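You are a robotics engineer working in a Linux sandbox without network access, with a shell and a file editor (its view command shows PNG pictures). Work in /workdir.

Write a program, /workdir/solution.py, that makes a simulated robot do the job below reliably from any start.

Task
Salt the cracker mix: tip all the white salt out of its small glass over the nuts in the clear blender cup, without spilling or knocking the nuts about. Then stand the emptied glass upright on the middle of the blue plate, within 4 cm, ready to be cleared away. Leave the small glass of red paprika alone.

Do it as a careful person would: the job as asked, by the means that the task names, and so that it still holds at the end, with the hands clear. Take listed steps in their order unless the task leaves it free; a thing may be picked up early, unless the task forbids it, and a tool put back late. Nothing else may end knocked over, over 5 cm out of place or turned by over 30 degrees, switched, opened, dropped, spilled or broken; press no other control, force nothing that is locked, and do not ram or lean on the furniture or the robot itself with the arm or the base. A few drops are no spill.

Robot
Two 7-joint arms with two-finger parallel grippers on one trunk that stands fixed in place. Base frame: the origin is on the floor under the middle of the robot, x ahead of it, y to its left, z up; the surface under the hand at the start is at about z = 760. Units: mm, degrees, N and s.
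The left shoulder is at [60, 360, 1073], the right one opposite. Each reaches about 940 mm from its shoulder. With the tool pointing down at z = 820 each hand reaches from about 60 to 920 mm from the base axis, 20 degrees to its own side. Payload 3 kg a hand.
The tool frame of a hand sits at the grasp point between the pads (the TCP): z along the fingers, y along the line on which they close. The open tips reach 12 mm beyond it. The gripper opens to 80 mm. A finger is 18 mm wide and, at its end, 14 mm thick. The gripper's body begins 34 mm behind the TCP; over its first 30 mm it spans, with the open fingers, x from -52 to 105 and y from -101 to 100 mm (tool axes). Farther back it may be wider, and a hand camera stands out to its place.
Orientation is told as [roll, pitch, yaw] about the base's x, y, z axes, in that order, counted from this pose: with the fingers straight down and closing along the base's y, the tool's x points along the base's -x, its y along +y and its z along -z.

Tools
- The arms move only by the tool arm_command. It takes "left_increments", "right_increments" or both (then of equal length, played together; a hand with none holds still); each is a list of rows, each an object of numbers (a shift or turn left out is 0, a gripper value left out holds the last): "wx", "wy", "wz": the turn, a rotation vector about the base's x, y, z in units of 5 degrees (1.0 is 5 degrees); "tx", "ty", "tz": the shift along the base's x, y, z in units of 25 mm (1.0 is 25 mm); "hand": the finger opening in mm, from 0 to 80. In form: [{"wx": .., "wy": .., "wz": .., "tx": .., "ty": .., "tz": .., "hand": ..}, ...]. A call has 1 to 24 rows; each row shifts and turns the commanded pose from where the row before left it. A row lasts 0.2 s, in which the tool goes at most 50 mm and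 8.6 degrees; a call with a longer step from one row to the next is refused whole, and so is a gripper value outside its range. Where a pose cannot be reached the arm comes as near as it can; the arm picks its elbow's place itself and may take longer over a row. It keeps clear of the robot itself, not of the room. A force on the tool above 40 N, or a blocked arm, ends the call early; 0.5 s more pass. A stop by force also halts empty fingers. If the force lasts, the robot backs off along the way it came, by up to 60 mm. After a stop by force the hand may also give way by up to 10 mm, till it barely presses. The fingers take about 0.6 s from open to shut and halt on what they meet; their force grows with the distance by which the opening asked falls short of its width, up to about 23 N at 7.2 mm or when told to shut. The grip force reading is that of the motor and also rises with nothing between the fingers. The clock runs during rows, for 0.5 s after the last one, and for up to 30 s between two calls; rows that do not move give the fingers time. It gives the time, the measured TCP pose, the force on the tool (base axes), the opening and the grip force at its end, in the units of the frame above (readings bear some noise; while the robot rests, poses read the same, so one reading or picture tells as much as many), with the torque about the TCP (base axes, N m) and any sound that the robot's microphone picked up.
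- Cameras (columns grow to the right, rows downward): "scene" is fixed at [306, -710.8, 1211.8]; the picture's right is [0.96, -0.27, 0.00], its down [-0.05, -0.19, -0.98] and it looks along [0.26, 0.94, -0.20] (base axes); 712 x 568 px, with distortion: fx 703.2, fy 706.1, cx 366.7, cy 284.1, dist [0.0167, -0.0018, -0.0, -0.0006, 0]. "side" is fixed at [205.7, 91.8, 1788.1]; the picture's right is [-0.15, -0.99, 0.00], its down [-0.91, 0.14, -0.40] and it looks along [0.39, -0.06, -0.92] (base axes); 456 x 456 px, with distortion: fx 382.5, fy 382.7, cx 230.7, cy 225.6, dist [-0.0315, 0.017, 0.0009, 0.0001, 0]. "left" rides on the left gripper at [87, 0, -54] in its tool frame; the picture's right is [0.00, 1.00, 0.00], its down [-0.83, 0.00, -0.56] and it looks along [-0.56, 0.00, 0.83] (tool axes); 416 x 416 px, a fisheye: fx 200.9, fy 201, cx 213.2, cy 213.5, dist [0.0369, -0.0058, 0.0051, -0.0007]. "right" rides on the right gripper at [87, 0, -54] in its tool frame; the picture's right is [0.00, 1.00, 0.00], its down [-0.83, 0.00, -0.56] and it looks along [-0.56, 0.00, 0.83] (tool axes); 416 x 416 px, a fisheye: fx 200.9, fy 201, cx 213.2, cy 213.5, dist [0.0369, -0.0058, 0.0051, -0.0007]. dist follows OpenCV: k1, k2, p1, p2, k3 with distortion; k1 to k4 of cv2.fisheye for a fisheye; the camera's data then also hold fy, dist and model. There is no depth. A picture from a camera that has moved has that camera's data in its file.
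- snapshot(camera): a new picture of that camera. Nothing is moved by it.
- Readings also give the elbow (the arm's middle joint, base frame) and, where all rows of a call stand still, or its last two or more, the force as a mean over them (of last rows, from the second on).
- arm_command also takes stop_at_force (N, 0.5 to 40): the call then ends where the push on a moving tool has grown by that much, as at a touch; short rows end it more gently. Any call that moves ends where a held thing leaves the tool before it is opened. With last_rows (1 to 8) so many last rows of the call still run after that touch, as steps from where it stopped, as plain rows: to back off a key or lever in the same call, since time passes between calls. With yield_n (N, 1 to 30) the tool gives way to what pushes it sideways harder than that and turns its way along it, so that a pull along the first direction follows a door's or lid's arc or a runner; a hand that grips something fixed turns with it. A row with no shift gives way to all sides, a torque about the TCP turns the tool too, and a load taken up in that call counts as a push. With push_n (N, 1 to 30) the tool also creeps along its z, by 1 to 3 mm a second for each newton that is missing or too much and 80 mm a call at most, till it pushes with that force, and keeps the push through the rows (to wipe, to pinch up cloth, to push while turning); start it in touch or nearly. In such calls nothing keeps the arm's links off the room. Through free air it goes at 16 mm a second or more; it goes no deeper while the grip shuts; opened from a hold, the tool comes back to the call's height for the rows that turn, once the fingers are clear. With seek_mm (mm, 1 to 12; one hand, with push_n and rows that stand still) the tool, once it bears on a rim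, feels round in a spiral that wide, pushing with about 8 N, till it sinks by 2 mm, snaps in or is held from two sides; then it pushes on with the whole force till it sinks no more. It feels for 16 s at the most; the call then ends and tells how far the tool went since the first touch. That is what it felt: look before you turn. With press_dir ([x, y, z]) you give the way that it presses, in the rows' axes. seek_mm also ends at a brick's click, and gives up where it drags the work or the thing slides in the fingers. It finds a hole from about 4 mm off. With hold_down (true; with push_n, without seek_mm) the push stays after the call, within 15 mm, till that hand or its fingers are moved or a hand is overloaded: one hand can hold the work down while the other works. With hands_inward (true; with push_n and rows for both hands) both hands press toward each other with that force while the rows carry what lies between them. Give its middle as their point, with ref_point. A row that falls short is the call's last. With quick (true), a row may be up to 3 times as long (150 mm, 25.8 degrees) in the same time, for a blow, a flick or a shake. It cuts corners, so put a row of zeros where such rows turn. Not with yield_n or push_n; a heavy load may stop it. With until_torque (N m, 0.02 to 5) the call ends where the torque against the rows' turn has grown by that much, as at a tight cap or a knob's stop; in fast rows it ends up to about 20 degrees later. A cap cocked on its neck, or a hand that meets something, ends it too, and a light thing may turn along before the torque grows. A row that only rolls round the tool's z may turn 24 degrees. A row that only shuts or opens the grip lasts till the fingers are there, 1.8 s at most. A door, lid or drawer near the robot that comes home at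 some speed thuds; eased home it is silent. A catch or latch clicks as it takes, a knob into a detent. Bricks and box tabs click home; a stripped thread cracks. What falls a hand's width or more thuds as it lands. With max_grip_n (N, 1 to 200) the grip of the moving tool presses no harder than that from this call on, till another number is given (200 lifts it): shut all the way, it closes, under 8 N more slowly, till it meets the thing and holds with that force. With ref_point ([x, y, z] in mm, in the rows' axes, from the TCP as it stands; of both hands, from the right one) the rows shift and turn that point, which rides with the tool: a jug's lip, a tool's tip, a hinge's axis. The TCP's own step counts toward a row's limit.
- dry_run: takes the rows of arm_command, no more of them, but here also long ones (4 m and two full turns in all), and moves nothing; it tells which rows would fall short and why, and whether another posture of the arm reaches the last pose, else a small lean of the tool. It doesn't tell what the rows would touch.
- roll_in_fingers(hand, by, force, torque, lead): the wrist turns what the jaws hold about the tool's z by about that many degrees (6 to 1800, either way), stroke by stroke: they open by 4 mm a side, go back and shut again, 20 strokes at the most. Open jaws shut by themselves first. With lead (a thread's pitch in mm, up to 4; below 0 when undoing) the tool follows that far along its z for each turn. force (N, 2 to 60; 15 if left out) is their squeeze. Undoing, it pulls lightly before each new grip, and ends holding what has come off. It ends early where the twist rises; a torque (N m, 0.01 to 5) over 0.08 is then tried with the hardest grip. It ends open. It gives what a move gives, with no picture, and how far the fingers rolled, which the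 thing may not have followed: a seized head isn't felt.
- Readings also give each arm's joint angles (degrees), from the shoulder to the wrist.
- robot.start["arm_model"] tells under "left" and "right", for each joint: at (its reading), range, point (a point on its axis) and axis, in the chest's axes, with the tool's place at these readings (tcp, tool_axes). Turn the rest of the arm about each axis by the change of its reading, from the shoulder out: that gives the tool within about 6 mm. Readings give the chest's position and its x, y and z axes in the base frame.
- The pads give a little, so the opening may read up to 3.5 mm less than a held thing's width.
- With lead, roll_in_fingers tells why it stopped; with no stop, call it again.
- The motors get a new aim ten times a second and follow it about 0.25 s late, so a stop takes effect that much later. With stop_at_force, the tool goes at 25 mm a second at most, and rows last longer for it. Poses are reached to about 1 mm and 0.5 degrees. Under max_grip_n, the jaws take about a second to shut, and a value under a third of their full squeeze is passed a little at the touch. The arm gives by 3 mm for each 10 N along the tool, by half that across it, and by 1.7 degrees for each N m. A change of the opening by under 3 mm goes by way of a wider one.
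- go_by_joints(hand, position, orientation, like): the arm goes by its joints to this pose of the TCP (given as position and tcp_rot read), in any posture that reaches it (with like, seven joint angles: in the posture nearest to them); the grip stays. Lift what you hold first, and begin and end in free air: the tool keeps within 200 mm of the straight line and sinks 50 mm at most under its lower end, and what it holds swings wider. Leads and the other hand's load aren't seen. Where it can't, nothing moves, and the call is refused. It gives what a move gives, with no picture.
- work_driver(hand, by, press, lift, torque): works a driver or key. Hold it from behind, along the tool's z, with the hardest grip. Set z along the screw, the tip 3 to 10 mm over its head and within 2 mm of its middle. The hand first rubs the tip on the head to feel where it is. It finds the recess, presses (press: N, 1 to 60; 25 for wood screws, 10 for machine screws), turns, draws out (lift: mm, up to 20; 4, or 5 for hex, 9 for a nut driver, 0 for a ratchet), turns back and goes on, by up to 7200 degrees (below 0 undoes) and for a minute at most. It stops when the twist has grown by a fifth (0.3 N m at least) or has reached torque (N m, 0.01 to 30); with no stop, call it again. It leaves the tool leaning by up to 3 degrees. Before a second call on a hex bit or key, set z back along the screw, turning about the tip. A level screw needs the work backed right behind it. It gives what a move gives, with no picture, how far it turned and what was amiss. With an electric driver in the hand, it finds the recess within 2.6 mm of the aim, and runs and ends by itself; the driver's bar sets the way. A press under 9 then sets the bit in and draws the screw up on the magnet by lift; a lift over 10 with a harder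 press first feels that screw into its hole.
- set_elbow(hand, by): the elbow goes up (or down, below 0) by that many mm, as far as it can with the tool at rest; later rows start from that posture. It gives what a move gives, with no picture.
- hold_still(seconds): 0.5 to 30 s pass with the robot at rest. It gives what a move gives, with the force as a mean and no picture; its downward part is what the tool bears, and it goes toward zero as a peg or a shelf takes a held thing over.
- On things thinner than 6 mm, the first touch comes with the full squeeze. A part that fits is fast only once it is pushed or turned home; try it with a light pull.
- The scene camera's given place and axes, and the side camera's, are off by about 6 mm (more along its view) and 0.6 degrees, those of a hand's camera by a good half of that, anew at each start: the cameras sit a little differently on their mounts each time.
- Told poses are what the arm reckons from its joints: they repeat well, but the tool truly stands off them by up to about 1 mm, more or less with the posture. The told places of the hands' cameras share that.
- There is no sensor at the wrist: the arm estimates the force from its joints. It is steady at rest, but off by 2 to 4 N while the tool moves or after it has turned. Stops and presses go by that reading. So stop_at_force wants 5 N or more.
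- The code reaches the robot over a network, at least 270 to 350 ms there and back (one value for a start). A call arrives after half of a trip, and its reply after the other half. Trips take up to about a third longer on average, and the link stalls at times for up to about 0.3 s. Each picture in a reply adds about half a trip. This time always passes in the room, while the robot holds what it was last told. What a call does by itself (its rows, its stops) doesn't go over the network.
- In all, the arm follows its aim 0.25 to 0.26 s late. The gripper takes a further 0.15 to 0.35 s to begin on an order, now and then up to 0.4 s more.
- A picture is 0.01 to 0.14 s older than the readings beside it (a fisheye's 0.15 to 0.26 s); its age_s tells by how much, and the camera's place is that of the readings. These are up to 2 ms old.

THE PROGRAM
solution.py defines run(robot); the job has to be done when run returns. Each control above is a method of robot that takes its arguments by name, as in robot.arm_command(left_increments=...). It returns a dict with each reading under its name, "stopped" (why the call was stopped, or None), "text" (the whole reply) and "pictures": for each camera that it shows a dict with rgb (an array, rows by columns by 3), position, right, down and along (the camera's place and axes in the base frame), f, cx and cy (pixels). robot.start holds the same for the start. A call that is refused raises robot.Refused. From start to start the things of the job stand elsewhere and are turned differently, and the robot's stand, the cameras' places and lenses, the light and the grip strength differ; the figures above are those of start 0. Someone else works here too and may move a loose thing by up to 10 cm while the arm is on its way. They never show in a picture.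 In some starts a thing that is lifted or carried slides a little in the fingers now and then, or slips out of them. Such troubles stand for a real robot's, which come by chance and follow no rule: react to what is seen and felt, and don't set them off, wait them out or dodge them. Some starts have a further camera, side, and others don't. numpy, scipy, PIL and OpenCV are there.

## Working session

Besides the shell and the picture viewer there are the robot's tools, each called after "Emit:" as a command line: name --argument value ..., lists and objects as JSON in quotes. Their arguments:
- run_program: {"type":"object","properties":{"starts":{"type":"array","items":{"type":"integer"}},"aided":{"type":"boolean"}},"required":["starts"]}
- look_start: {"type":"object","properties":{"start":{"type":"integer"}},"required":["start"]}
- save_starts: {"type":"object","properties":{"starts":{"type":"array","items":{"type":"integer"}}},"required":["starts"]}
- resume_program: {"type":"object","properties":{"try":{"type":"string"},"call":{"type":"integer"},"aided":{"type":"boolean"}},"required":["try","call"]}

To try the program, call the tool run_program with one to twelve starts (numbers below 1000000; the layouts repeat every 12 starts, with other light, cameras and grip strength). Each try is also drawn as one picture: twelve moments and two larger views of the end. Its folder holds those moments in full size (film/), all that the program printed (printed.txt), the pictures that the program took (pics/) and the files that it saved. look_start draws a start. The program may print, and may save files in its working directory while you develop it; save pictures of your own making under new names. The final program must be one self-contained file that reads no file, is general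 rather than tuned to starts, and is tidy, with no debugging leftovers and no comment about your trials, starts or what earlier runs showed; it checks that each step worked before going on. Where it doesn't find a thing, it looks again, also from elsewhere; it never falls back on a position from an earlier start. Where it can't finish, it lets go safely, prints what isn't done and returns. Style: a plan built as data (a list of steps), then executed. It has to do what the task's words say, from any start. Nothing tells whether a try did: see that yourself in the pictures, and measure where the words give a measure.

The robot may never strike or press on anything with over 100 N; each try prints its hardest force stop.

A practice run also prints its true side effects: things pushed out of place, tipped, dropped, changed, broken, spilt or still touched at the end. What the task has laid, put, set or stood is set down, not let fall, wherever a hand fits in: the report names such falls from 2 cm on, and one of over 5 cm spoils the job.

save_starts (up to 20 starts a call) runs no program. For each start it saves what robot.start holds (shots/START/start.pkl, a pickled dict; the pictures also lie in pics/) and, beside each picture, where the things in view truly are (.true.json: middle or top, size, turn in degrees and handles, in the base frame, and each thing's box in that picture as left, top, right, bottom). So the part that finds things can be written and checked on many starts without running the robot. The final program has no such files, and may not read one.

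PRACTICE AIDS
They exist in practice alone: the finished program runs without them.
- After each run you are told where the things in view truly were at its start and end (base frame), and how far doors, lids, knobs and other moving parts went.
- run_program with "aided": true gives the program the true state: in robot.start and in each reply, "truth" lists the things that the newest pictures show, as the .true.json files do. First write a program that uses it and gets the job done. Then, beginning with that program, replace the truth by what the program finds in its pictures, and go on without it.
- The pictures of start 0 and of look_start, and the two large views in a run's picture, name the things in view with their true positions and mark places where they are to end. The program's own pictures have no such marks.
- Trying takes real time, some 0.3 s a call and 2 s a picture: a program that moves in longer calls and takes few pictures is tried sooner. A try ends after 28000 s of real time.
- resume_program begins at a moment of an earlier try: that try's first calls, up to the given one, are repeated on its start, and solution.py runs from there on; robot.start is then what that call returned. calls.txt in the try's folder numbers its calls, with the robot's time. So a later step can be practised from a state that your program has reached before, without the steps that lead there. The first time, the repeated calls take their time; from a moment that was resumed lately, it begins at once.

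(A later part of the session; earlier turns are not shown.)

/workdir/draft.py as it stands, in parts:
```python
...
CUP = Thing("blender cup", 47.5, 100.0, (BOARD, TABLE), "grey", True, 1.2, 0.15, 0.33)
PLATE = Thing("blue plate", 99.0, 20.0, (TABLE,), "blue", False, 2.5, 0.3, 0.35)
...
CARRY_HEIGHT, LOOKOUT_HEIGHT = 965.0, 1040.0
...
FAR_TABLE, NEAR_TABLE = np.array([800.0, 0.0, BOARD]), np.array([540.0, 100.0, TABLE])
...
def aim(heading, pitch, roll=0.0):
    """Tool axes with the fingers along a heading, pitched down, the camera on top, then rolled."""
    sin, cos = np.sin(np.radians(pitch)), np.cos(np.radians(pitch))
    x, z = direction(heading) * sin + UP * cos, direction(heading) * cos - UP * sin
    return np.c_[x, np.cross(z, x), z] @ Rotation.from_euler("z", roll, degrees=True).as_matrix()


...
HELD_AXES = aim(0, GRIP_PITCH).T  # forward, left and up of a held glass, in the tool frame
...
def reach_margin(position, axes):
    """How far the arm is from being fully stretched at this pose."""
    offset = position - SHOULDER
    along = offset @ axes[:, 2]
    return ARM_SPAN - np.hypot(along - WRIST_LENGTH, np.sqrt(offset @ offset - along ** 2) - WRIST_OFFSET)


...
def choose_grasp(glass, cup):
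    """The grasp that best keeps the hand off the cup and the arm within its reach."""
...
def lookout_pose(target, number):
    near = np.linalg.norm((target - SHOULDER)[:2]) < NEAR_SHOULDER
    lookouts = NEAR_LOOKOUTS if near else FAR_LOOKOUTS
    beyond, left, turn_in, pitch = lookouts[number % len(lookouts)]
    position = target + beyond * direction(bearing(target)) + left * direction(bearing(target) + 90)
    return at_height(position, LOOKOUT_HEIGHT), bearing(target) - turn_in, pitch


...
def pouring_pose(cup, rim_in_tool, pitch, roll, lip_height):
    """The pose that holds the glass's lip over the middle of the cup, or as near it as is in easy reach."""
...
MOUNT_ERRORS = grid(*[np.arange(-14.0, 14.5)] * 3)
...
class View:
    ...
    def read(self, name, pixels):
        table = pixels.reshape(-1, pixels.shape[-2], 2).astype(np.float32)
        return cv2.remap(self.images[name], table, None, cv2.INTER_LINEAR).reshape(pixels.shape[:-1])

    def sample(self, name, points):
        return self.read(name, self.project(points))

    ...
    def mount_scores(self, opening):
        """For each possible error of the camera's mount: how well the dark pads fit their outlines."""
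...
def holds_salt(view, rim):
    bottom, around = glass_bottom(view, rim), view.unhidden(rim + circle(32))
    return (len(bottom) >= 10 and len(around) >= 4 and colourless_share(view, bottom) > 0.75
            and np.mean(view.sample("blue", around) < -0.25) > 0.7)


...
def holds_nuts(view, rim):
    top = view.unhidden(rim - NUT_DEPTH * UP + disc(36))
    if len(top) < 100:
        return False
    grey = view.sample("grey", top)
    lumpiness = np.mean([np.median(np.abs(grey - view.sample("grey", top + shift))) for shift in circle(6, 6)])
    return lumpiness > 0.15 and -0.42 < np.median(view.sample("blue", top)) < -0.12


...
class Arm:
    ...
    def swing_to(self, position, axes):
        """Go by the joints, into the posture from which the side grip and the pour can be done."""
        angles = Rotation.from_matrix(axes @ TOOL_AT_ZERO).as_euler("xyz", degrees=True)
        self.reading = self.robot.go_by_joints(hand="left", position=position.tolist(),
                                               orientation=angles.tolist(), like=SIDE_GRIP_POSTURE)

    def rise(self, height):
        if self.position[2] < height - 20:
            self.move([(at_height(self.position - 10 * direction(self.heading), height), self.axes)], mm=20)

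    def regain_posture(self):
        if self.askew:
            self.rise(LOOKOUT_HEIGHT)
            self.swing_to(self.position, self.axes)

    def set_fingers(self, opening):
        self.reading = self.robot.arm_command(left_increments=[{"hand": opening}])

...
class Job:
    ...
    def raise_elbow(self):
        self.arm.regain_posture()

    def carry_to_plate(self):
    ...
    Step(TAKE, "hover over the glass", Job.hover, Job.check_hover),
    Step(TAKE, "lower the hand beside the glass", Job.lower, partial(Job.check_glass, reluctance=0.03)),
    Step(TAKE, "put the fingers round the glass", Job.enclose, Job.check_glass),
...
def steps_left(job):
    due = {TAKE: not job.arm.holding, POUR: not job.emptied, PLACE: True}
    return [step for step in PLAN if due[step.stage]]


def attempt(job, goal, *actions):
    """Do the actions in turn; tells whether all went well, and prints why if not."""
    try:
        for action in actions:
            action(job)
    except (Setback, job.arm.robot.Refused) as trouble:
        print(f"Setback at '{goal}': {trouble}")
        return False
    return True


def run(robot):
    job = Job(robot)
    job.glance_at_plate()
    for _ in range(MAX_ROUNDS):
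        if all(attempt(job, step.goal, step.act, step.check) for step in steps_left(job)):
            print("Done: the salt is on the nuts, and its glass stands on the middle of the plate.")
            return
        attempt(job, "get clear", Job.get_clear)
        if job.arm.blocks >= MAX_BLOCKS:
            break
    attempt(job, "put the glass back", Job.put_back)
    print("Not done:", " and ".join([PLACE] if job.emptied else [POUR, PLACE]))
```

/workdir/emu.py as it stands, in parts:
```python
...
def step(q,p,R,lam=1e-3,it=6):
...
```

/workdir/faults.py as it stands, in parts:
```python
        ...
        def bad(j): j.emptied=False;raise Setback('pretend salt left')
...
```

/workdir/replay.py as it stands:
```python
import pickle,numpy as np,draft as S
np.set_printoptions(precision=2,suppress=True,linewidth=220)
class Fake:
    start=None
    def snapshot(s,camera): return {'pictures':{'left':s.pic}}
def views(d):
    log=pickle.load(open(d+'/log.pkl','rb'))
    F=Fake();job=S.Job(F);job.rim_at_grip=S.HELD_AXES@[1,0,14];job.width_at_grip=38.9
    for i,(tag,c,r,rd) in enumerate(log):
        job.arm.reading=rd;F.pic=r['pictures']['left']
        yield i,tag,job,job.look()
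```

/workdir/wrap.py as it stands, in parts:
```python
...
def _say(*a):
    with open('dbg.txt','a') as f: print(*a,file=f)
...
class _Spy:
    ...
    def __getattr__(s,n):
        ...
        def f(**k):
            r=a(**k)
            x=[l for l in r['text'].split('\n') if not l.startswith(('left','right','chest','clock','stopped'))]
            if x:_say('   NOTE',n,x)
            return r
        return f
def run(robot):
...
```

```bash
cd /workdir; cp draft.py draft_v3.py; python3 - <<'E'
s=open('draft.py').read()
def rep(a,b):
    global s
    assert s.count(a)==1,a
    s=s.replace(a,b)
rep('np.mean(view.sample("blue", around) < -0.25) > 0.7)','np.mean(view.sample("blue", around) < -0.16) > 0.78)')
rep('return lumpiness > 0.15 and -0.42 < np.median','return lumpiness > 0.185 and -0.39 < np.median')
rep('reluctance=0.03','reluctance=0.06')
rep('''def attempt(job, goal, *actions):
    """Do the actions in turn; tells whether all went well, and prints why if not."""
    try:
        for action in actions:
            action(job)
''','''def attempt(job, goal, action):
    """Tells whether the action went well, and prints why if not."""
    try:
        action(job)
''')
rep('''def run(robot):
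''','''def carry_out(job, step):
    if not attempt(job, step.goal, step.act):
        job.places.clear()  # a move that fails may have been aimed wrongly, or have shifted something
        return False
    return attempt(job, step.goal, step.check)


def run(robot):
''')
rep('if all(attempt(job, step.goal, step.act, step.check) for step in steps_left(job)):','if all(carry_out(job, step) for step in steps_left(job)):')
open('draft.py','w').write(s)
E
diff draft_v3.py draft.py; cat runs/005_start40/calls.txt | cut -c1-150 | head -50; cut -c1-230 runs/005_start40/dbg.txt | head -24; cut -c1-230 runs/005_start42/dbg.txt | head -24
```

```text
368c368
<             and np.mean(view.sample("blue", around) < -0.25) > 0.7)
---
>             and np.mean(view.sample("blue", around) < -0.16) > 0.78)
383c383
<     return lumpiness > 0.15 and -0.42 < np.median(view.sample("blue", top)) < -0.12
---
>     return lumpiness > 0.185 and -0.39 < np.median(view.sample("blue", top)) < -0.12
746c746
<     Step(TAKE, "lower the hand beside the glass", Job.lower, partial(Job.check_glass, reluctance=0.03)),
---
>     Step(TAKE, "lower the hand beside the glass", Job.lower, partial(Job.check_glass, reluctance=0.06)),
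769,770c769,770
< def attempt(job, goal, *actions):
<     """Do the actions in turn; tells whether all went well, and prints why if not."""
---
> def attempt(job, goal, action):
>     """Tells whether the action went well, and prints why if not."""
772,773c772
<         for action in actions:
<             action(job)
---
>         action(job)
779a779,785
> def carry_out(job, step):
>     if not attempt(job, step.goal, step.act):
>         job.places.clear()  # a move that fails may have been aimed wrongly, or have shifted something
>         return False
>     return attempt(job, step.goal, step.check)
> 
> 
784c790
<         if all(attempt(job, step.goal, step.act, step.check) for step in steps_left(job)):
---
>         if all(carry_out(job, step) for step in steps_left(job)):
1 3.6 s go_by_joints
2 3.9 s snapshot
3 8.7 s arm_command
4 11.3 s arm_command
5 11.6 s snapshot
6 17.8 s arm_command
7 18.1 s snapshot
8 21.2 s arm_command
9 21.6 s snapshot
10 25.0 s arm_command
11 27.9 s arm_command
12 29.7 s arm_command
13 30.0 s snapshot
14 33.9 s arm_command
15 34.2 s snapshot
16 37.2 s arm_command
17 42.5 s arm_command
18 44.3 s hold_still
19 50.1 s arm_command
20 51.7 s arm_command
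21 52.1 s snapshot
22 52.6 s dry_run
23 54.5 s arm_command
24 54.9 s dry_run
25 56.4 s arm_command
26 56.8 s dry_run
27 57.9 s arm_command
28 58.2 s dry_run
29 59.2 s arm_command
30 59.6 s dry_run
31 60.6 s arm_command
32 61.0 s dry_run
33 62.0 s arm_command
34 62.4 s dry_run
35 63.4 s arm_command
36 63.8 s dry_run
37 64.9 s arm_command
38 67.5 s arm_command
39 72.9 s arm_command
40 76.7 s arm_command
41 78.2 s arm_command
42 80.4 s arm_command
find the blender cup and the salt glass ok  t 3.6 [743.4, 70.0, 1040.2] q [46, 26, -28, 100, 62, 33, 107] w 80.0 F [1.8, 1.2, 1.4]  {'blue ': [500, -38, 780], 'blend': [852, -101, 888], 'salt ': [877, -9, 844]} 
hover over the glass             ok  t 11.3 [867.1, 9.3, 935.2] q [24, 60, -9, 60, 95, 42, 72] w 57.9 F [3.6, -0.1, 0.4]  {'blue ': [500, -38, 780], 'blend': [850, -102, 888], 'salt ': [876, -10, 844]} 
lower the hand beside the glass  ok  t 17.8 [859.9, 21.9, 838.3] q [23, 69, -8, 56, 101, 42, 64] w 57.9 F [-2.5, 0.7, 1.2]  {'blue ': [500, -38, 780], 'blend': [850, -102, 888], 'salt ': [877, -9, 844]} 
put the fingers round the glass  ok  t 21.2 [876.1, -7.8, 829.5] q [24, 81, -10, 37, 96, 40, 75] w 57.9 F [1.1, 0.1, -0.4]  {'blue ': [500, -38, 780], 'blend': [850, -102, 888], 'salt ': [876, -8, 844]} 
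grip the glass                   ok  t 25.0 [876.3, -7.7, 829.6] q [24, 81, -10, 37, 96, 40, 75] w 38.7 F [0.7, -0.2, 0.8]  {'blue ': [500, -38, 780], 'blend': [850, -102, 888]} 
lift the glass                   ok  t 27.9 [868.9, 4.5, 954.2] q [25, 59, -9, 59, 93, 42, 75] w 38.7 F [2.3, 0.4, -1.0]  {'blue ': [500, -38, 780], 'blend': [850, -102, 888]} 
find the blender cup             ok  t 27.9 [868.9, 4.5, 954.2] q [25, 59, -9, 59, 93, 42, 75] w 38.7 F [2.3, 0.4, -1.0]  {'blue ': [500, -38, 780], 'blend': [850, -102, 888]} 
carry the glass to the cup       ok  t 29.7 [777.8, -24.9, 966.0] q [34, 42, -5, 83, 122, 20, 52] w 38.7 F [1.6, 0.0, -1.0]  {'blue ': [500, -38, 780], 'blend': [852, -101, 888]} 
tilt the glass over the cup      ok  t 33.9 [876.5, -83.6, 937.9] q [34, 83, -24, 24, 66, 28, 59] w 38.7 F [-1.8, 0.9, -1.3]  {'blue ': [500, -38, 780], 'blend': [850, -100, 888]} 
tip the salt out                 ok  t 44.3 [857.4, -102.4, 932.9] q [15, 78, 40, 47, 15, 0, -37] w 38.7 F [-3.2, -0.5, -2.2]  {'blue ': [500, -38, 780], 'blend': [850, -100, 888]} 
turn the glass upright           ok  t 51.7 [777.0, -24.0, 964.7] q [-16, 82, 86, 81, 60, -28, 44] w 38.7 F [0.4, 0.0, -1.5]  {'blue ': [500, -38, 780], 'blend': [850, -100, 888]} 
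find the blue plate              ok  t 51.7 [777.0, -24.0, 964.7] q [-16, 82, 86, 81, 60, -28, 44] w 38.7 F [0.4, 0.0, -1.5]  {'blue ': [500, -38, 780], 'blend': [850, -100, 888]} 
carry the glass to the plate     BAD t 54.5 [645.2, 26.3, 962.6] q [-40, 69, 84, 118, 63, -12, 47] w 38.7 F [2.3, -1.2, -2.2] stopped in row 6 ( {'blue ': [500, -38, 780], 'blend': [850, -100, 888]} ['the left upper arm leant on s
get clear                        ok  t 54.5 [645.2, 26.3, 962.6] q [-40, 69, 84, 118, 63, -12, 47] w 38.7 F [2.3, -1.2, -2.2] stopped in row 6 ( {'blue ': [500, -38, 780], 'blend': [850, -100, 888]} ['the left upper arm leant on s
find the blue plate              ok  t 54.5 [645.2, 26.3, 962.6] q [-40, 69, 84, 118, 63, -12, 47] w 38.7 F [2.3, -1.2, -2.2] stopped in row 6 ( {'blue ': [500, -38, 780], 'blend': [850, -100, 888]} ['the left upper arm leant on s
carry the glass to the plate     BAD t 56.4 [644.2, 26.7, 961.5] q [-40, 69, 84, 118, 63, -12, 47] w 38.7 F [2.5, -0.2, -1.0] stopped in row 1 ( {'blue ': [500, -38, 780], 'blend': [850, -100, 888]} ['the left upper arm leant on s
get clear                        ok  t 56.4 [644.2, 26.7, 961.5] q [-40, 69, 84, 118, 63, -12, 47] w 38.7 F [2.5, -0.2, -1.0] stopped in row 1 ( {'blue ': [500, -38, 780], 'blend': [850, -100, 888]} ['the left upper arm leant on s
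find the blue plate              ok  t 56.4 [644.2, 26.7, 961.5] q [-40, 69, 84, 118, 63, -12, 47] w 38.7 F [2.5, -0.2, -1.0] stopped in row 1 ( {'blue ': [500, -38, 780], 'blend': [850, -100, 888]} ['the left upper arm leant on s
carry the glass to the plate     BAD t 57.9 [643.1, 25.5, 961.0] q [-40, 68, 84, 118, 63, -12, 47] w 38.7 F [1.9, -0.5, -1.4] stopped in row 1 ( {'blue ': [500, -38, 780], 'blend': [850, -100, 888]} ['the left upper arm leant on s
get clear                        ok  t 57.9 [643.1, 25.5, 961.0] q [-40, 68, 84, 118, 63, -12, 47] w 38.7 F [1.9, -0.5, -1.4] stopped in row 1 ( {'blue ': [500, -38, 780], 'blend': [850, -100, 888]} ['the left upper arm leant on s
find the blue plate              ok  t 57.9 [643.1, 25.5, 961.0] q [-40, 68, 84, 118, 63, -12, 47] w 38.7 F [1.9, -0.5, -1.4] stopped in row 1 ( {'blue ': [500, -38, 780], 'blend': [850, -100, 888]} ['the left upper arm leant on s
carry the glass to the plate     BAD t 59.2 [642.1, 24.9, 960.5] q [-40, 68, 84, 118, 63, -12, 47] w 38.7 F [2.0, -0.3, -1.7] stopped in row 2 ( {'blue ': [500, -38, 780], 'blend': [850, -100, 888]} ['the left upper arm leant on s
get clear                        ok  t 59.2 [642.1, 24.9, 960.5] q [-40, 68, 84, 118, 63, -12, 47] w 38.7 F [2.0, -0.3, -1.7] stopped in row 2 ( {'blue ': [500, -38, 780], 'blend': [850, -100, 888]} ['the left upper arm leant on s
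find the blue plate              ok  t 59.2 [642.1, 24.9, 960.5] q [-40, 68, 84, 118, 63, -12, 47] w 38.7 F [2.0, -0.3, -1.7] stopped in row 2 ( {'blue ': [500, -38, 780], 'blend': [850, -100, 888]} ['the left upper arm leant on s
find the blender cup and the salt glass ok  t 3.6 [743.5, 69.9, 1039.9] q [46, 26, -28, 100, 61, 33, 107] w 80.1 F [-2.8, 1.0, 3.7]  {'blue ': [545, -50, 780], 'blend': [853, -102, 888], 'salt ': [892, 40, 844]} 
hover over the glass             ok  t 10.4 [879.6, 57.0, 935.2] q [23, 58, -10, 64, 99, 38, 70] w 58.1 F [-4.1, 2.0, 0.8]  {'blue ': [545, -50, 780], 'blend': [852, -102, 888], 'salt ': [891, 41, 844]} 
lower the hand beside the glass  ok  t 16.8 [871.1, 70.7, 837.4] q [21, 66, -8, 61, 106, 39, 60] w 58.1 F [1.1, -1.6, 1.9]  {'blue ': [545, -50, 780], 'blend': [852, -102, 888], 'salt ': [891, 40, 844]} 
put the fingers round the glass  ok  t 20.2 [890.6, 40.7, 829.8] q [23, 76, -10, 46, 102, 36, 69] w 58.1 F [0.2, 1.1, -1.4]  {'blue ': [545, -50, 780], 'blend': [852, -102, 888], 'salt ': [891, 41, 844]} 
grip the glass                   ok  t 23.2 [890.6, 40.8, 829.9] q [23, 76, -9, 46, 102, 36, 69] w 38.8 F [0.6, 0.9, -1.8]  {'blue ': [545, -50, 780], 'blend': [852, -102, 888]} 
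lift the glass                   ok  t 26.1 [881.2, 52.7, 955.2] q [25, 57, -12, 64, 99, 39, 73] w 38.8 F [0.3, -0.1, -0.4]  {'blue ': [545, -50, 780], 'blend': [852, -102, 888]} 
find the blender cup             ok  t 26.1 [881.2, 52.7, 955.2] q [25, 57, -12, 64, 99, 39, 73] w 38.8 F [0.3, -0.1, -0.4]  {'blue ': [545, -50, 780], 'blend': [852, -102, 888]} 
carry the glass to the cup       ok  t 28.1 [778.9, -25.4, 964.3] q [34, 42, -6, 83, 122, 20, 53] w 38.8 F [-0.8, 2.9, -1.6]  {'blue ': [545, -50, 780], 'blend': [852, -101, 888]} 
tilt the glass over the cup      ok  t 32.5 [876.3, -83.9, 939.0] q [34, 84, -27, 23, 68, 29, 60] w 38.8 F [0.5, 1.3, -3.0]  {'blue ': [545, -50, 780], 'blend': [850, -101, 888]} 
tip the salt out                 ok  t 43.4 [860.5, -104.2, 937.3] q [12, 82, 45, 45, -9, 1, -17] w 37.4 F [4.6, -0.1, -5.5]  {'blue ': [545, -50, 780], 'blend': [850, -101, 888]} 
turn the glass upright           BAD t 47.3 [825.5, -72.8, 947.5] q [7, 63, 36, 72, 7, -2, 25] w 37.4 F [3.1, 0.0, -3.7]  {'blue ': [545, -50, 780], 'blend': [850, -101, 888]} 
get clear                        ok  t 51.8 [826.0, -72.6, 999.7] q [9, 59, 40, 68, 56, -2, 87] w 37.4 F [0.1, 1.7, -1.9]  {'blue ': [545, -50, 780], 'blend': [850, -101, 888]} 
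find the blue plate              ok  t 51.8 [826.0, -72.6, 999.7] q [9, 59, 40, 68, 56, -2, 87] w 37.4 F [0.1, 1.7, -1.9]  {'blue ': [545, -50, 780], 'blend': [850, -101, 888]} 
carry the glass to the plate     BAD t 55.4 [621.6, 17.0, 964.1] q [-41, 58, 78, 121, 59, 2, 55] w 37.4 F [-0.3, 1.1, -0.5] stopped in row 9 ( {'blue ': [545, -50, 780], 'blend': [850, -101, 888]} ['the left upper arm leant on som
get clear                        ok  t 55.4 [621.6, 17.0, 964.1] q [-41, 58, 78, 121, 59, 2, 55] w 37.4 F [-0.3, 1.1, -0.5] stopped in row 9 ( {'blue ': [545, -50, 780], 'blend': [850, -101, 888]} ['the left upper arm leant on som
find the blue plate              ok  t 55.4 [621.6, 17.0, 964.1] q [-41, 58, 78, 121, 59, 2, 55] w 37.4 F [-0.3, 1.1, -0.5] stopped in row 9 ( {'blue ': [545, -50, 780], 'blend': [850, -101, 888]} ['the left upper arm leant on som
carry the glass to the plate     BAD t 57.0 [615.3, 19.3, 963.3] q [-42, 56, 78, 123, 59, 4, 55] w 37.4 F [-0.1, 0.1, -0.8] stopped in row 2 ( {'blue ': [545, -50, 780], 'blend': [850, -101, 888]} ['the left upper arm leant on som
get clear                        ok  t 57.0 [615.3, 19.3, 963.3] q [-42, 56, 78, 123, 59, 4, 55] w 37.4 F [-0.1, 0.1, -0.8] stopped in row 2 ( {'blue ': [545, -50, 780], 'blend': [850, -101, 888]} ['the left upper arm leant on som
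find the blue plate              ok  t 57.0 [615.3, 19.3, 963.3] q [-42, 56, 78, 123, 59, 4, 55] w 37.4 F [-0.1, 0.1, -0.8] stopped in row 2 ( {'blue ': [545, -50, 780], 'blend': [850, -101, 888]} ['the left upper arm leant on som
carry the glass to the plate     BAD t 58.3 [614.3, 18.9, 963.0] q [-42, 56, 78, 123, 59, 4, 55] w 37.4 F [-0.1, -0.5, -0.7] stopped in row 2 ( {'blue ': [545, -50, 780], 'blend': [850, -101, 888]} ['the left upper arm leant on so
get clear                        ok  t 58.3 [614.3, 18.9, 963.0] q [-42, 56, 78, 123, 59, 4, 55] w 37.4 F [-0.1, -0.5, -0.7] stopped in row 2 ( {'blue ': [545, -50, 780], 'blend': [850, -101, 888]} ['the left upper arm leant on so
find the blue plate              ok  t 58.3 [614.3, 18.9, 963.0] q [-42, 56, 78, 123, 59, 4, 55] w 37.4 F [-0.1, -0.5, -0.7] stopped in row 2 ( {'blue ': [545, -50, 780], 'blend': [850, -101, 888]} ['the left upper arm leant on so
carry the glass to the plate     BAD t 59.8 [612.9, 18.5, 962.5] q [-42, 56, 78, 123, 58, 4, 55] w 37.4 F [0.3, -1.2, -0.7] stopped in row 2 ( {'blue ': [545, -50, 780], 'blend': [850, -101, 888]} ['the left upper arm leant on som
get clear                        ok  t 59.8 [612.9, 18.5, 962.5] q [-42, 56, 78, 123, 58, 4, 55] w 37.4 F [0.3, -1.2, -0.7] stopped in row 2 ( {'blue ': [545, -50, 780], 'blend': [850, -101, 888]} ['the left upper arm leant on som
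```

```bash
cd /workdir; python3 - <<'E'
import replay as R, draft as S, numpy as np
for d in ('runs/005_start40','runs/005_start42'):
    for i,tag,job,v in R.views(d): pass
    print(d,S.MOUNT_ERRORS[np.argmax(job.arm.mount_scores)],np.argmax(job.arm.mount_scores))
E
sed -n 15,26p runs/005_start42/calls.txt
```

```text
runs/005_start40 [ 1.  2. -5.] 13088
runs/005_start42 [-1. -3. -3.] 11263
15 32.9 s snapshot
16 36.4 s arm_command
17 41.6 s arm_command
18 43.4 s hold_still
19 45.7 s arm_command
20 47.3 s arm_command
21 51.8 s arm_command
22 52.1 s dry_run
23 55.4 s arm_command
24 55.8 s dry_run
25 57.0 s arm_command
26 57.3 s dry_run
```

```bash
cd /workdir; cat > resume.py <<'E'

# ---- temporary resume ----
def _gl(self):
    far=self.arm.reading['left_grip_width']<38
    self.arm.mount_scores=np.zeros(len(MOUNT_ERRORS));self.arm.mount_scores[11263 if far else 13088]=50
    self.places={PLATE:np.array([545.,-50,780] if far else [500.,-38,780]),CUP:np.array([850.,-100,888])}
    self.search_about.update(self.places)
    self.emptied=True;self.rim_at_grip=HELD_AXES@[1,0,14];self.width_at_grip=38.75
    self.grasp=choose_grasp(np.array([891.,40,844] if far else [877.,-9,844]),self.places[CUP])
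Job.glance_at_plate=_gl
E
cat draft.py wrap.py resume.py > solution.py
```

```text
(no output)
```

Emit:
resume_program --try "005_start40" --call 21

```text
start 40: the program ran to its end; ended at 73 s after 16 calls; force stops 0; side effects: none; picture: runs/008_start40/film.png
truly, at the start (base frame, mm): salt glass middle [878.0, -9.0, 816.0], turned -146.0 degrees; blender cup middle [848.0, -99.0, 838.0], turned -90.0 degrees; side plate top [502.0, -38.0, 766.0], turned 175.0 degrees; macadamia nut middle [820.0, -121.0, 861.0], turned 117.0 degrees; macadamia nut middle [818.0, -97.0, 867.0], turned 6.0 degrees; macadamia nut middle [838.0, -131.0, 862.0], turned 95.0 degrees; macadamia nut middle [854.0, -136.0, 871.0], turned 177.0 degrees; macadamia nut middle [832.0, -111.0, 859.0], turned 166.0 degrees; macadamia nut middle [824.0, -81.0, 865.0], turned 160.0 degrees; macadamia nut middle [831.0, -126.0, 846.0], turned -126.0 degrees; macadamia nut middle [852.0, -116.0, 862.0], turned 25.0 degrees; macadamia nut middle [841.0, -94.0, 860.0], turned 30.0 degrees; macadamia nut middle [874.0, -130.0, 870.0], turned 39.0 degrees; macadamia nut middle [863.0, -133.0, 855.0], turned 1.0 degrees; macadamia nut middle [872.0, -110.0, 868.0], turned -2.0 degrees; macadamia nut middle [836.0, -67.0, 861.0], turned 24.0 degrees
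truly, at the end (base frame, mm): salt glass middle [878.0, -9.0, 816.0], turned -146.0 degrees; blender cup middle [848.0, -99.0, 838.0], turned -90.0 degrees; side plate top [502.0, -38.0, 766.0], turned 175.0 degrees; macadamia nut middle [853.0, -64.0, 864.0], turned 174.0 degrees; macadamia nut middle [872.0, -69.0, 861.0], turned -33.0 degrees; macadamia nut middle [836.0, -67.0, 861.0], turned 24.0 degrees; macadamia nut middle [860.0, -69.0, 850.0], turned -136.0 degrees; macadamia nut middle [858.0, -82.0, 860.0], turned 38.0 degrees; macadamia nut middle [886.0, -86.0, 864.0], turned 121.0 degrees; macadamia nut middle [871.0, -93.0, 868.0], turned -2.0 degrees; macadamia nut middle [842.0, -77.0, 853.0], turned 9.0 degrees; macadamia nut middle [824.0, -80.0, 865.0], turned 160.0 degrees; macadamia nut middle [874.0, -84.0, 852.0], turned -76.0 degrees; macadamia nut middle [841.0, -94.0, 860.0], turned 30.0 degrees; macadamia nut middle [859.0, -97.0, 857.0], turned 50.0 degrees; macadamia nut middle [872.0, -110.0, 868.0], turned -2.0 degrees
Setback at 'have the elbow up': it found no way there; nothing moved
Setback at 'have the elbow up': it found no way there; nothing moved
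Setback at 'have the elbow up': it found no way there; nothing moved
Setback at 'have the elbow up': it found no way there; nothing moved
Setback at 'have the elbow up': it found no way there; nothing moved
Setback at 'have the elbow up': it found no way there; nothing moved
Setback at 'have the elbow up': it found no way there; nothing moved
Setback at 'have the elbow up': it found no way there; nothing moved
Setback at 'have the elbow up': it found no way there; nothing moved
Setback at 'have the elbow up': it found no way there; nothing moved
Not done: stand the glass on the plate
```

Emit:
resume_program --try "005_start42" --call 21

```text
start 42: the program ran to its end; ended at 72 s after 10 calls; force stops 0; side effects: none; picture: runs/009_start42/film.png
truly, at the start (base frame, mm): salt glass middle [891.0, 40.0, 816.0], turned 109.0 degrees; blender cup middle [848.0, -99.0, 838.0], turned -90.0 degrees; side plate top [545.0, -51.0, 766.0], turned 111.0 degrees
truly, at the end (base frame, mm): salt glass middle [545.0, -50.0, 794.0], turned 82.0 degrees; blender cup middle [848.0, -99.0, 838.0], turned -90.0 degrees; side plate top [545.0, -51.0, 766.0], turned 111.0 degrees; side plate middle [545.0, -51.0, 770.0], turned 111.0 degrees; macadamia nut middle [818.0, -96.0, 866.0], turned 7.0 degrees; macadamia nut middle [824.0, -80.0, 865.0], turned 161.0 degrees; macadamia nut middle [820.0, -121.0, 860.0], turned 117.0 degrees; macadamia nut middle [836.0, -67.0, 860.0], turned 24.0 degrees; macadamia nut middle [832.0, -112.0, 859.0], turned 165.0 degrees; macadamia nut middle [842.0, -77.0, 853.0], turned 10.0 degrees; macadamia nut middle [841.0, -94.0, 860.0], turned 30.0 degrees; macadamia nut middle [838.0, -132.0, 862.0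], turned 99.0 degrees; macadamia nut middle [853.0, -64.0, 864.0], turned 174.0 degrees; macadamia nut middle [858.0, -82.0, 860.0], turned 38.0 degrees; macadamia nut middle [853.0, -117.0, 862.0], turned 31.0 degrees; pepper piece middle [857.0, -109.0, 846.0], turned 20.0 degrees
Done: the salt is on the nuts, and its glass stands on the middle of the plate.
```

```bash
cd /workdir; cut -c1-200 runs/008_start40/dbg.txt | head -5;  cut -c1-200 runs/009_start42/dbg.txt; cat emu.py | head -80
```

```text
have the elbow up                BAD t 54.0 [769.7, -16.8, 1039.5] q [-15, 59, 72, 85, 74, -18, 54] w 38.7  {'blue ': [500, -38, 780], 'blend': [850, -100, 888]}
get clear                        ok  t 54.0 [769.7, -16.8, 1039.5] q [-15, 59, 72, 85, 74, -18, 54] w 38.7  {}
have the elbow up                BAD t 54.0 [769.7, -16.8, 1039.5] q [-15, 59, 72, 85, 74, -18, 54] w 38.7  {}
get clear                        ok  t 54.0 [769.7, -16.8, 1039.5] q [-15, 59, 72, 85, 74, -18, 54] w 38.7  {}
have the elbow up                BAD t 54.0 [769.7, -16.8, 1039.5] q [-15, 59, 72, 85, 74, -18, 54] w 38.7  {}
have the elbow up                ok  t 56.9 [818.7, -64.9, 1040.6] q [48, 50, -27, 70, 107, 25, 83] w 37.4  {'blue ': [545, -50, 780], 'blend': [850, -100, 888]}
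have the elbow up                ok  t 56.9 [818.7, -64.9, 1040.6] q [48, 50, -27, 70, 107, 25, 83] w 37.4  {'blue ': [545, -50, 780], 'blend': [850, -100, 888]}
find the blue plate              ok  t 56.9 [818.7, -64.9, 1040.6] q [48, 50, -27, 70, 107, 25, 83] w 37.4  {'blue ': [545, -50, 780], 'blend': [850, -100, 888]}
find the blue plate              ok  t 56.9 [818.7, -64.9, 1040.6] q [48, 50, -27, 70, 107, 25, 83] w 37.4  {'blue ': [545, -50, 780], 'blend': [850, -100, 888]}
carry the glass over the plate   ok  t 61.1 [544.3, -49.1, 852.1] q [54, 32, -22, 122, 123, 55, 33] w 37.4  {'blue ': [545, -50, 780], 'blend': [850, -100, 888]}
carry the glass over the plate   ok  t 61.1 [544.3, -49.1, 852.1] q [54, 32, -22, 122, 123, 55, 33] w 37.4  {'blend': [850, -100, 888], 'blue ': [545, -50, 780]}
set the glass down               ok  t 68.3 [545.5, -49.5, 802.3] q [53, 40, -22, 119, 126, 58, 30] w 37.4 stopped in row 19  {'blend': [850, -100, 888], 'blue ': [545, -50, 780]}
set the glass down               ok  t 68.3 [545.5, -49.5, 802.3] q [53, 40, -22, 119, 126, 58, 30] w 37.4 stopped in row 19  {'blend': [850, -100, 888], 'blue ': [545, -50, 780]}
let go and withdraw              ok  t 71.7 [544.1, -40.3, 902.7] q [54, 24, -23, 124, 118, 52, 37] w 68.2  {'blend': [850, -100, 888], 'blue ': [545, -50, 780]}
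let go and withdraw              ok  t 71.7 [544.1, -40.3, 902.7] q [54, 24, -23, 124, 118, 52, 37] w 68.2  {'blend': [850, -100, 888], 'blue ': [545, -50, 780]}
look at the glass on the plate   ok  t 71.7 [544.1, -40.3, 902.7] q [54, 24, -23, 124, 118, 52, 37] w 68.2  {'blend': [850, -100, 888], 'blue ': [550, -55, 780], 'salt ': [546, -48, 822]}
look at the glass on the plate   ok  t 71.7 [544.1, -40.3, 902.7] q [54, 24, -23, 124, 118, 52, 37] w 68.2  {'blend': [850, -100, 888], 'blue ': [550, -55, 780], 'salt ': [546, -48, 822]}
import numpy as np, re, glob, kin, importlib, sys
from scipy.spatial.transform import Rotation as Rot
from kin import fk,RG
np.set_printoptions(precision=0,suppress=True,linewidth=200)
def jac(q):
    p,R,pts,ax=fk(q,True)
    return p,R,np.vstack([np.cross(ax,p-pts).T/1000,ax.T]),pts,ax
def step(q,p,R,lam=1e-3,it=6):
    for _ in range(it):
        a,b,J,_,_=jac(q)
        e=np.r_[(p-a)/1000,Rot.from_matrix(R@b.T).as_rotvec()]
        if np.abs(e[:3]).max()<1e-4 and np.abs(e[3:]).max()<1e-3: break
        dq=J.T@np.linalg.solve(J@J.T+lam**2*np.eye(6),e)
        m=np.abs(dq).max()
        if m>0.25:dq*=0.25/m
        q=np.clip(q+np.degrees(dq),RG[:,0],RG[:,1])
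    return q
def follow(q,poses,mm=12,deg=3):
    out=[];p,R=fk(q)
    for p1,R1 in poses:
        rv=Rot.from_matrix(R1@R.T).as_rotvec()
        n=int(max(np.linalg.norm(p1-p)/mm,np.degrees(np.linalg.norm(rv))/deg))+1
        for i in range(1,n+1):
            pp=p+(p1-p)*i/n
            q=step(q,pp,Rot.from_rotvec(rv*i/n).as_matrix()@R);out.append(np.r_[q,np.linalg.norm(fk(q)[0]-pp)])
        p,R=p1,R1
    return q,np.array(out)
def links(q):
    p,R,pts,ax=fk(q,True)
    return np.vstack([np.linspace(pts[i],pts[j],n) for i,j,n in ((1,2,6),(2,3,3),(3,4,12),(4,6,3))]+[np.linspace(pts[6],p-50*R[:,2],4)])
def shelf(q,off=(100,-100)):
    L=links(q)-[off[0],off[1],0]
    d=np.c_[np.maximum(L[:,0]-190,0),np.maximum(596-L[:,1],0),np.maximum(np.maximum(1258-L[:,2],L[:,2]-1286),0)]
    return np.linalg.norm(d,axis=1).min()
if __name__=='__main__':
    import draft as D
    for d in sorted(glob.glob('runs/005*')):
        s=int(d.split('start')[1]);off=np.array(kin.LAY[s%12][1])-[748,-49]
        Q=[(l[:32].strip(),np.array(eval(re.search(r' q (\[.*?\])',l)[1]),float)) for l in open(d+'/dbg.txt')]
        print(s,off,'shelf',[round(shelf(q,off)) for n,q in Q[:16]])
        if s in(36,38,46,47):
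          for (n0,q0),(n1,q1) in zip(Q,Q[1:]):
            if n1.split()[0] in('tip','turn','find','grip'):continue
            q,_=follow(q0,[fk(q1)]);print('   ',n1,q1,q-q1)
```

```bash
cd /workdir; python3 - <<'E'
s=open('draft.py').read()
a='''            self.rise(LOOKOUT_HEIGHT)
            self.swing_to(self.position, self.axes)
'''
assert a in s
s=s.replace(a,'''            self.rise(LOOKOUT_HEIGHT)
            self.reading = self.robot.set_elbow(hand="left", by=200)
            self.swing_to(self.position, self.axes)
''')
open('draft.py','w').write(s)
w=open('wrap.py').read()
w=w.replace("            if x:_say('   NOTE',n,x)\n","            if x:_say('   NOTE',n,x)\n            if n=='set_elbow':_say('   elbow',r['left_elbow'],r['left_joint angles'],r['stopped'])\n")
open('wrap.py','w').write(w)
E
cat draft.py wrap.py resume.py > solution.py
```

```text
(no output)
```

Emit:
resume_program --try "005_start40" --call 21

```text
start 40: the program ran to its end; ended at 85 s after 26 calls; force stops 0; side effects: none; picture: runs/010_start40/film.png
truly, at the start (base frame, mm): salt glass middle [878.0, -9.0, 816.0], turned -146.0 degrees; blender cup middle [848.0, -99.0, 838.0], turned -90.0 degrees; side plate top [502.0, -38.0, 766.0], turned 175.0 degrees; macadamia nut middle [820.0, -121.0, 861.0], turned 117.0 degrees; macadamia nut middle [818.0, -97.0, 867.0], turned 6.0 degrees; macadamia nut middle [838.0, -131.0, 862.0], turned 95.0 degrees; macadamia nut middle [854.0, -136.0, 871.0], turned 177.0 degrees; macadamia nut middle [832.0, -111.0, 859.0], turned 166.0 degrees; macadamia nut middle [824.0, -81.0, 865.0], turned 160.0 degrees; macadamia nut middle [831.0, -126.0, 846.0], turned -126.0 degrees; macadamia nut middle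 [852.0, -116.0, 862.0], turned 25.0 degrees; macadamia nut middle [841.0, -94.0, 860.0], turned 30.0 degrees; macadamia nut middle [874.0, -130.0, 870.0], turned 39.0 degrees; macadamia nut middle [863.0, -133.0, 855.0], turned 1.0 degrees; macadamia nut middle [872.0, -110.0, 868.0], turned -2.0 degrees; macadamia nut middle [836.0, -67.0, 861.0], turned 24.0 degrees
truly, at the end (base frame, mm): salt glass middle [879.0, -11.0, 816.0], turned -146.0 degrees; blender cup middle [848.0, -99.0, 838.0], turned -90.0 degrees; side plate top [502.0, -38.0, 766.0], turned 175.0 degrees; macadamia nut middle [853.0, -64.0, 864.0], turned 174.0 degrees; macadamia nut middle [872.0, -69.0, 861.0], turned -33.0 degrees; macadamia nut middle [836.0, -67.0, 861.0], turned 24.0 degrees; macadamia nut middle [860.0, -69.0, 850.0], turned -136.0 degrees; macadamia nut middle [858.0, -82.0, 860.0], turned 38.0 degrees; macadamia nut middle [886.0, -86.0, 864.0], turned 121.0 degrees; macadamia nut middle [871.0, -93.0, 868.0], turned -2.0 degrees; macadamia nut middle [842.0, -77.0, 853.0], turned 9.0 degrees; macadamia nut middle [824.0, -80.0, 865.0], turned 160.0 degrees; macadamia nut middle [874.0, -84.0, 852.0], turned -76.0 degrees; macadamia nut middle [841.0, -94.0, 860.0], turned 30.0 degrees; macadamia nut middle [859.0, -97.0, 857.0], turned 50.0 degrees; macadamia nut middle [872.0, -110.0, 868.0], turned -2.0 degrees
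Setback at 'have the elbow up': it found no way there; nothing moved
Setback at 'have the elbow up': it found no way there; nothing moved
Setback at 'have the elbow up': it found no way there; nothing moved
Setback at 'have the elbow up': it found no way there; nothing moved
Setback at 'have the elbow up': it found no way there; nothing moved
Setback at 'have the elbow up': it found no way there; nothing moved
Setback at 'have the elbow up': it found no way there; nothing moved
Setback at 'have the elbow up': it found no way there; nothing moved
Setback at 'have the elbow up': it found no way there; nothing moved
Setback at 'have the elbow up': it found no way there; nothing moved
Not done: stand the glass on the plate
```

```bash
cd /workdir; cut -c1-260 runs/010_start40/dbg.txt | head -24
```

```text
   elbow [348.2, 358.8, 1226.8] [-15.0, 54.9, 65.6, 92.8, 49.8, -15.8, 83.7] None
have the elbow up                BAD t 55.7 [770.1, -16.0, 1039.1] q [-15, 55, 66, 93, 50, -16, 84] w 38.7  {'blue ': [500, -38, 780], 'blend': [850, -100, 888]}
get clear                        ok  t 55.7 [770.1, -16.0, 1039.1] q [-15, 55, 66, 93, 50, -16, 84] w 38.7  {}
   elbow [344.9, 360.8, 1231.9] [-14.9, 53.0, 61.5, 96.5, 32.7, -15.2, 102.8] None
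have the elbow up                BAD t 57.6 [769.9, -16.5, 1039.5] q [-15, 53, 62, 96, 33, -15, 103] w 38.7  {}
get clear                        ok  t 57.6 [769.9, -16.5, 1039.5] q [-15, 53, 62, 96, 33, -15, 103] w 38.7  {}
   elbow [344.9, 360.8, 1231.9] [-14.9, 52.9, 61.5, 96.5, 32.8, -15.2, 102.7] None
have the elbow up                BAD t 59.2 [769.9, -16.6, 1039.5] q [-15, 53, 62, 96, 33, -15, 103] w 38.7  {}
get clear                        ok  t 59.2 [769.9, -16.6, 1039.5] q [-15, 53, 62, 96, 33, -15, 103] w 38.7  {}
   elbow [344.9, 360.8, 1231.9] [-14.9, 52.9, 61.5, 96.5, 32.8, -15.2, 102.7] None
have the elbow up                BAD t 60.7 [769.9, -16.6, 1039.4] q [-15, 53, 62, 96, 33, -15, 103] w 38.7  {}
get clear                        ok  t 60.7 [769.9, -16.6, 1039.4] q [-15, 53, 62, 96, 33, -15, 103] w 38.7  {}
   elbow [344.9, 360.8, 1231.9] [-14.9, 52.9, 61.5, 96.5, 32.8, -15.2, 102.7] None
have the elbow up                BAD t 62.1 [769.9, -16.6, 1039.4] q [-15, 53, 62, 96, 33, -15, 103] w 38.7  {}
get clear                        ok  t 62.1 [769.9, -16.6, 1039.4] q [-15, 53, 62, 96, 33, -15, 103] w 38.7  {}
   elbow [344.9, 360.8, 1231.9] [-14.9, 52.9, 61.5, 96.5, 32.8, -15.2, 102.7] None
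have the elbow up                BAD t 63.7 [769.9, -16.6, 1039.4] q [-15, 53, 62, 96, 33, -15, 103] w 38.7  {}
get clear                        ok  t 63.7 [769.9, -16.6, 1039.4] q [-15, 53, 62, 96, 33, -15, 103] w 38.7  {}
   elbow [344.9, 360.8, 1231.9] [-14.9, 52.9, 61.5, 96.5, 32.8, -15.2, 102.7] None
have the elbow up                BAD t 65.2 [769.9, -16.6, 1039.4] q [-15, 53, 62, 96, 33, -15, 103] w 38.7  {}
get clear                        ok  t 65.2 [769.9, -16.6, 1039.4] q [-15, 53, 62, 96, 33, -15, 103] w 38.7  {}
   elbow [344.9, 360.8, 1231.9] [-14.9, 52.9, 61.5, 96.5, 32.8, -15.2, 102.7] None
have the elbow up                BAD t 66.7 [769.9, -16.6, 1039.4] q [-15, 53, 62, 96, 33, -15, 103] w 38.7  {}
get clear                        ok  t 66.7 [769.9, -16.6, 1039.4] q [-15, 53, 62, 96, 33, -15, 103] w 38.7  {}
```

```bash
cd /workdir; python3 - <<'E'
s=open('draft.py').read()
def rep(a,b):
    global s
    assert s.count(a)==1,a
    s=s.replace(a,b)
rep('''    def regain_posture(self):
        if self.askew:
            self.rise(LOOKOUT_HEIGHT)
            self.reading = self.robot.set_elbow(hand="left", by=200)
            self.swing_to(self.position, self.axes)

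''','')
rep('''        self.arm.regain_posture()
''','''        if self.arm.askew:
            self.arm.rise(LOOKOUT_HEIGHT)
            position, heading, pitch = lookout_pose(FAR_TABLE, next(self.lookout_numbers))
            self.arm.swing_to(position, aim(heading, pitch))
''')
open('draft.py','w').write(s)
E
cat draft.py wrap.py resume.py > solution.py; python3 -c "import kin;print(kin.RG)"
```

```text
[[-164.  164.]
 [ -99.   99.]
 [-164.  164.]
 [   6.  174.]
 [-164.  164.]
 [ -33.  179.]
 [-209.  119.]]
```

Emit:
resume_program --try "005_start40" --call 21

```text
start 40: the program ran to its end; ended at 78 s after 12 calls; force stops 0; side effects: none; picture: runs/011_start40/film.png
truly, at the start (base frame, mm): salt glass middle [878.0, -9.0, 816.0], turned -146.0 degrees; blender cup middle [848.0, -99.0, 838.0], turned -90.0 degrees; side plate top [502.0, -38.0, 766.0], turned 175.0 degrees; macadamia nut middle [820.0, -121.0, 861.0], turned 117.0 degrees; macadamia nut middle [818.0, -97.0, 867.0], turned 6.0 degrees; macadamia nut middle [838.0, -131.0, 862.0], turned 95.0 degrees; macadamia nut middle [854.0, -136.0, 871.0], turned 177.0 degrees; macadamia nut middle [832.0, -111.0, 859.0], turned 166.0 degrees; macadamia nut middle [824.0, -81.0, 865.0], turned 160.0 degrees; macadamia nut middle [831.0, -126.0, 846.0], turned -126.0 degrees; macadamia nut middle [852.0, -116.0, 862.0], turned 25.0 degrees; macadamia nut middle [841.0, -94.0, 860.0], turned 30.0 degrees; macadamia nut middle [874.0, -130.0, 870.0], turned 39.0 degrees; macadamia nut middle [863.0, -133.0, 855.0], turned 1.0 degrees; macadamia nut middle [872.0, -110.0, 868.0], turned -2.0 degrees; macadamia nut middle [836.0, -67.0, 861.0], turned 24.0 degrees
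truly, at the end (base frame, mm): salt glass middle [503.0, -40.0, 794.0], turned -164.0 degrees; blender cup middle [848.0, -99.0, 838.0], turned -90.0 degrees; side plate top [502.0, -38.0, 766.0], turned 175.0 degrees; macadamia nut middle [818.0, -97.0, 866.0], turned 6.0 degrees; macadamia nut middle [824.0, -80.0, 865.0], turned 160.0 degrees; macadamia nut middle [820.0, -121.0, 860.0], turned 117.0 degrees; macadamia nut middle [836.0, -67.0, 861.0], turned 24.0 degrees; macadamia nut middle [832.0, -111.0, 859.0], turned 166.0 degrees; macadamia nut middle [841.0, -94.0, 860.0], turned 30.0 degrees; macadamia nut middle [842.0, -77.0, 853.0], turned 9.0 degrees; macadamia nut middle [838.0, -131.0, 862.0], turned 95.0 degrees; macadamia nut middle [853.0, -64.0, 864.0], turned 174.0 degrees; macadamia nut middle [831.0, -126.0, 846.0], turned -126.0 degrees; macadamia nut middle [858.0, -82.0, 860.0], turned 38.0 degrees; macadamia nut middle [853.0, -116.0, 862.0], turned 26.0 degrees; macadamia nut middle [854.0, -136.0, 871.0], turned 177.0 degrees
Done: the salt is on the nuts, and its glass stands on the middle of the plate.
```

```bash
cd /workdir; cut -c1-260 runs/011_start40/dbg.txt | head -24
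```

```text
have the elbow up                ok  t 58.2 [742.6, 70.1, 1039.8] q [46, 26, -27, 100, 61, 32, 107] w 38.7  {'blue ': [500, -38, 780], 'blend': [850, -100, 888]}
have the elbow up                ok  t 58.2 [742.6, 70.1, 1039.8] q [46, 26, -27, 100, 61, 32, 107] w 38.7  {'blue ': [500, -38, 780], 'blend': [850, -100, 888]}
find the blue plate              ok  t 58.2 [742.6, 70.1, 1039.8] q [46, 26, -27, 100, 61, 32, 107] w 38.7  {'blue ': [500, -38, 780], 'blend': [850, -100, 888]}
find the blue plate              ok  t 58.2 [742.6, 70.1, 1039.8] q [46, 26, -27, 100, 61, 32, 107] w 38.7  {'blue ': [500, -38, 780], 'blend': [850, -100, 888]}
carry the glass over the plate   ok  t 62.3 [500.4, -37.4, 858.2] q [45, 26, -12, 129, 122, 54, 27] w 38.7  {'blue ': [500, -38, 780], 'blend': [850, -100, 888]}
carry the glass over the plate   ok  t 62.3 [500.4, -37.4, 858.2] q [45, 26, -12, 129, 122, 54, 27] w 38.7  {'blend': [850, -100, 888], 'blue ': [502, -38, 780]}
set the glass down               ok  t 69.4 [503.2, -37.5, 808.1] q [43, 33, -10, 126, 124, 57, 23] w 38.7 stopped in row 19  {'blend': [850, -100, 888], 'blue ': [502, -38, 780]}
set the glass down               ok  t 69.4 [503.2, -37.5, 808.1] q [43, 33, -10, 126, 124, 57, 23] w 38.7 stopped in row 19  {'blend': [850, -100, 888], 'blue ': [502, -38, 780]}
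let go and withdraw              ok  t 72.9 [500.9, -27.8, 908.1] q [43, 18, -10, 132, 117, 51, 31] w 67.8  {'blend': [850, -100, 888], 'blue ': [502, -38, 780]}
let go and withdraw              ok  t 72.9 [500.9, -27.8, 908.1] q [43, 18, -10, 132, 117, 51, 31] w 67.8  {'blend': [850, -100, 888], 'blue ': [502, -38, 780]}
look at the glass on the plate   ok  t 77.0 [634.4, -55.3, 1039.4] q [32, 30, -3, 83, 32, 69, 80] w 67.8  {'blend': [850, -100, 888], 'salt ': [502, -38, 822], 'blue ': [500, -38, 780]}
look at the glass on the plate   ok  t 77.0 [634.4, -55.3, 1039.4] q [32, 30, -3, 83, 32, 69, 80] w 67.8  {'blend': [850, -100, 888], 'salt ': [502, -38, 822], 'blue ': [500, -38, 780]}
```

```bash
cd /workdir; cat > t25.py <<'E'
import numpy as np, draft as D, kin
offs=[np.array(l[0])-np.array(l[1]) for l in kin.LAY]
print([tuple(o) for o in offs])
rim=D.HELD_AXES@[1,0,14]
for sx in (0,50,100,150):
  for sy in (50,0,-50,-100,-150):
    cup=np.array([748+sx,-49+sy,888.])
    sh=[]
    for st in D.TILT+D.BRINK+D.TIP+D.RETURN:
        D.LIP_LEEWAY=999;D.REACH_RESERVE=-999
        p,a=D.pouring_pose(cup,rim,*st);sh.append(9-D.reach_margin(p,a))
    n=0;bad=[]
    for o in offs:
        try: D.choose_grasp(np.array([*(cup[:2]+o),844.]),cup);n+=1
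        except D.Setback: bad.append(tuple(int(x) for x in cup[:2]+o))
    print(sx,sy,'shortfall',np.round(np.maximum(sh,0)).astype(int),'grasps',n,bad)
E
python3 t25.py
```

```text
[(np.int64(-17), np.int64(128)), (np.int64(-52), np.int64(88)), (np.int64(83), np.int64(102)), (np.int64(25), np.int64(93)), (np.int64(30), np.int64(90)), (np.int64(-64), np.int64(139)), (np.int64(43), np.int64(139)), (np.int64(-75), np.int64(127)), (np.int64(-2), np.int64(94)), (np.int64(53), np.int64(131)), (np.int64(-68), np.int64(147)), (np.int64(-6), np.int64(91))]
0 50 shortfall [0 0 0 0 0 0 0 0 0 0 0 0 0] grasps 12 []
0 0 shortfall [0 0 0 0 0 0 0 0 0 0 0 0 0] grasps 12 []
0 -50 shortfall [0 0 0 0 0 0 0 0 0 0 0 0 0] grasps 12 []
0 -100 shortfall [0 0 0 0 0 0 0 0 0 0 0 0 0] grasps 12 []
0 -150 shortfall [0 0 0 0 0 0 0 0 0 0 0 0 0] grasps 12 []
50 50 shortfall [0 0 0 0 0 0 0 0 0 0 0 0 0] grasps 12 []
50 0 shortfall [0 0 0 0 0 0 0 0 0 0 0 0 0] grasps 12 []
50 -50 shortfall [0 0 0 0 0 0 0 0 0 0 0 0 0] grasps 12 []
50 -100 shortfall [0 0 0 0 0 0 0 0 0 0 0 0 0] grasps 11 [(881, -47)]
50 -150 shortfall [ 3 16 19 19 18 15 11  8 10 18 18 16  2] grasps 11 [(881, -97)]
100 50 shortfall [0 0 0 0 0 0 0 0 0 0 0 0 0] grasps 11 [(931, 103)]
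100 0 shortfall [0 0 0 0 0 0 0 0 0 0 0 0 0] grasps 11 [(931, 53)]
100 -50 shortfall [0 2 5 5 5 2 0 0 0 4 5 2 0] grasps 11 [(931, 3)]
100 -100 shortfall [15 28 31 31 31 28 23 20 23 30 31 28 15] grasps 8 [(931, -47), (873, -56), (878, -59), (901, -18)]
100 -150 shortfall [43 56 59 59 58 55 51 47 50 58 58 56 42] grasps 5 [(931, -97), (873, -106), (878, -109), (891, -60), (846, -105), (901, -68), (842, -108)]
150 50 shortfall [0 2 5 5 4 1 0 0 0 4 4 2 0] grasps 9 [(981, 103), (928, 91), (951, 132)]
150 0 shortfall [ 9 23 25 26 25 22 18 14 17 24 25 23  9] grasps 7 [(981, 53), (923, 44), (928, 41), (941, 90), (951, 82)]
150 -50 shortfall [32 46 48 48 48 45 40 37 40 47 48 45 32] grasps 6 [(981, 3), (923, -6), (928, -9), (941, 40), (896, -5), (951, 32)]
150 -100 shortfall [57 71 73 73 73 70 65 62 65 72 73 70 57] grasps 5 [(981, -47), (923, -56), (928, -59), (941, -10), (896, -55), (951, -18), (892, -58)]
150 -150 shortfall [ 84  97 100 100  99  96  92  88  91  99  99  97  83] grasps 3 [(881, -71), (846, -111), (981, -97), (923, -106), (928, -109), (941, -60), (896, -105), (951, -68), (892, -108)]
```

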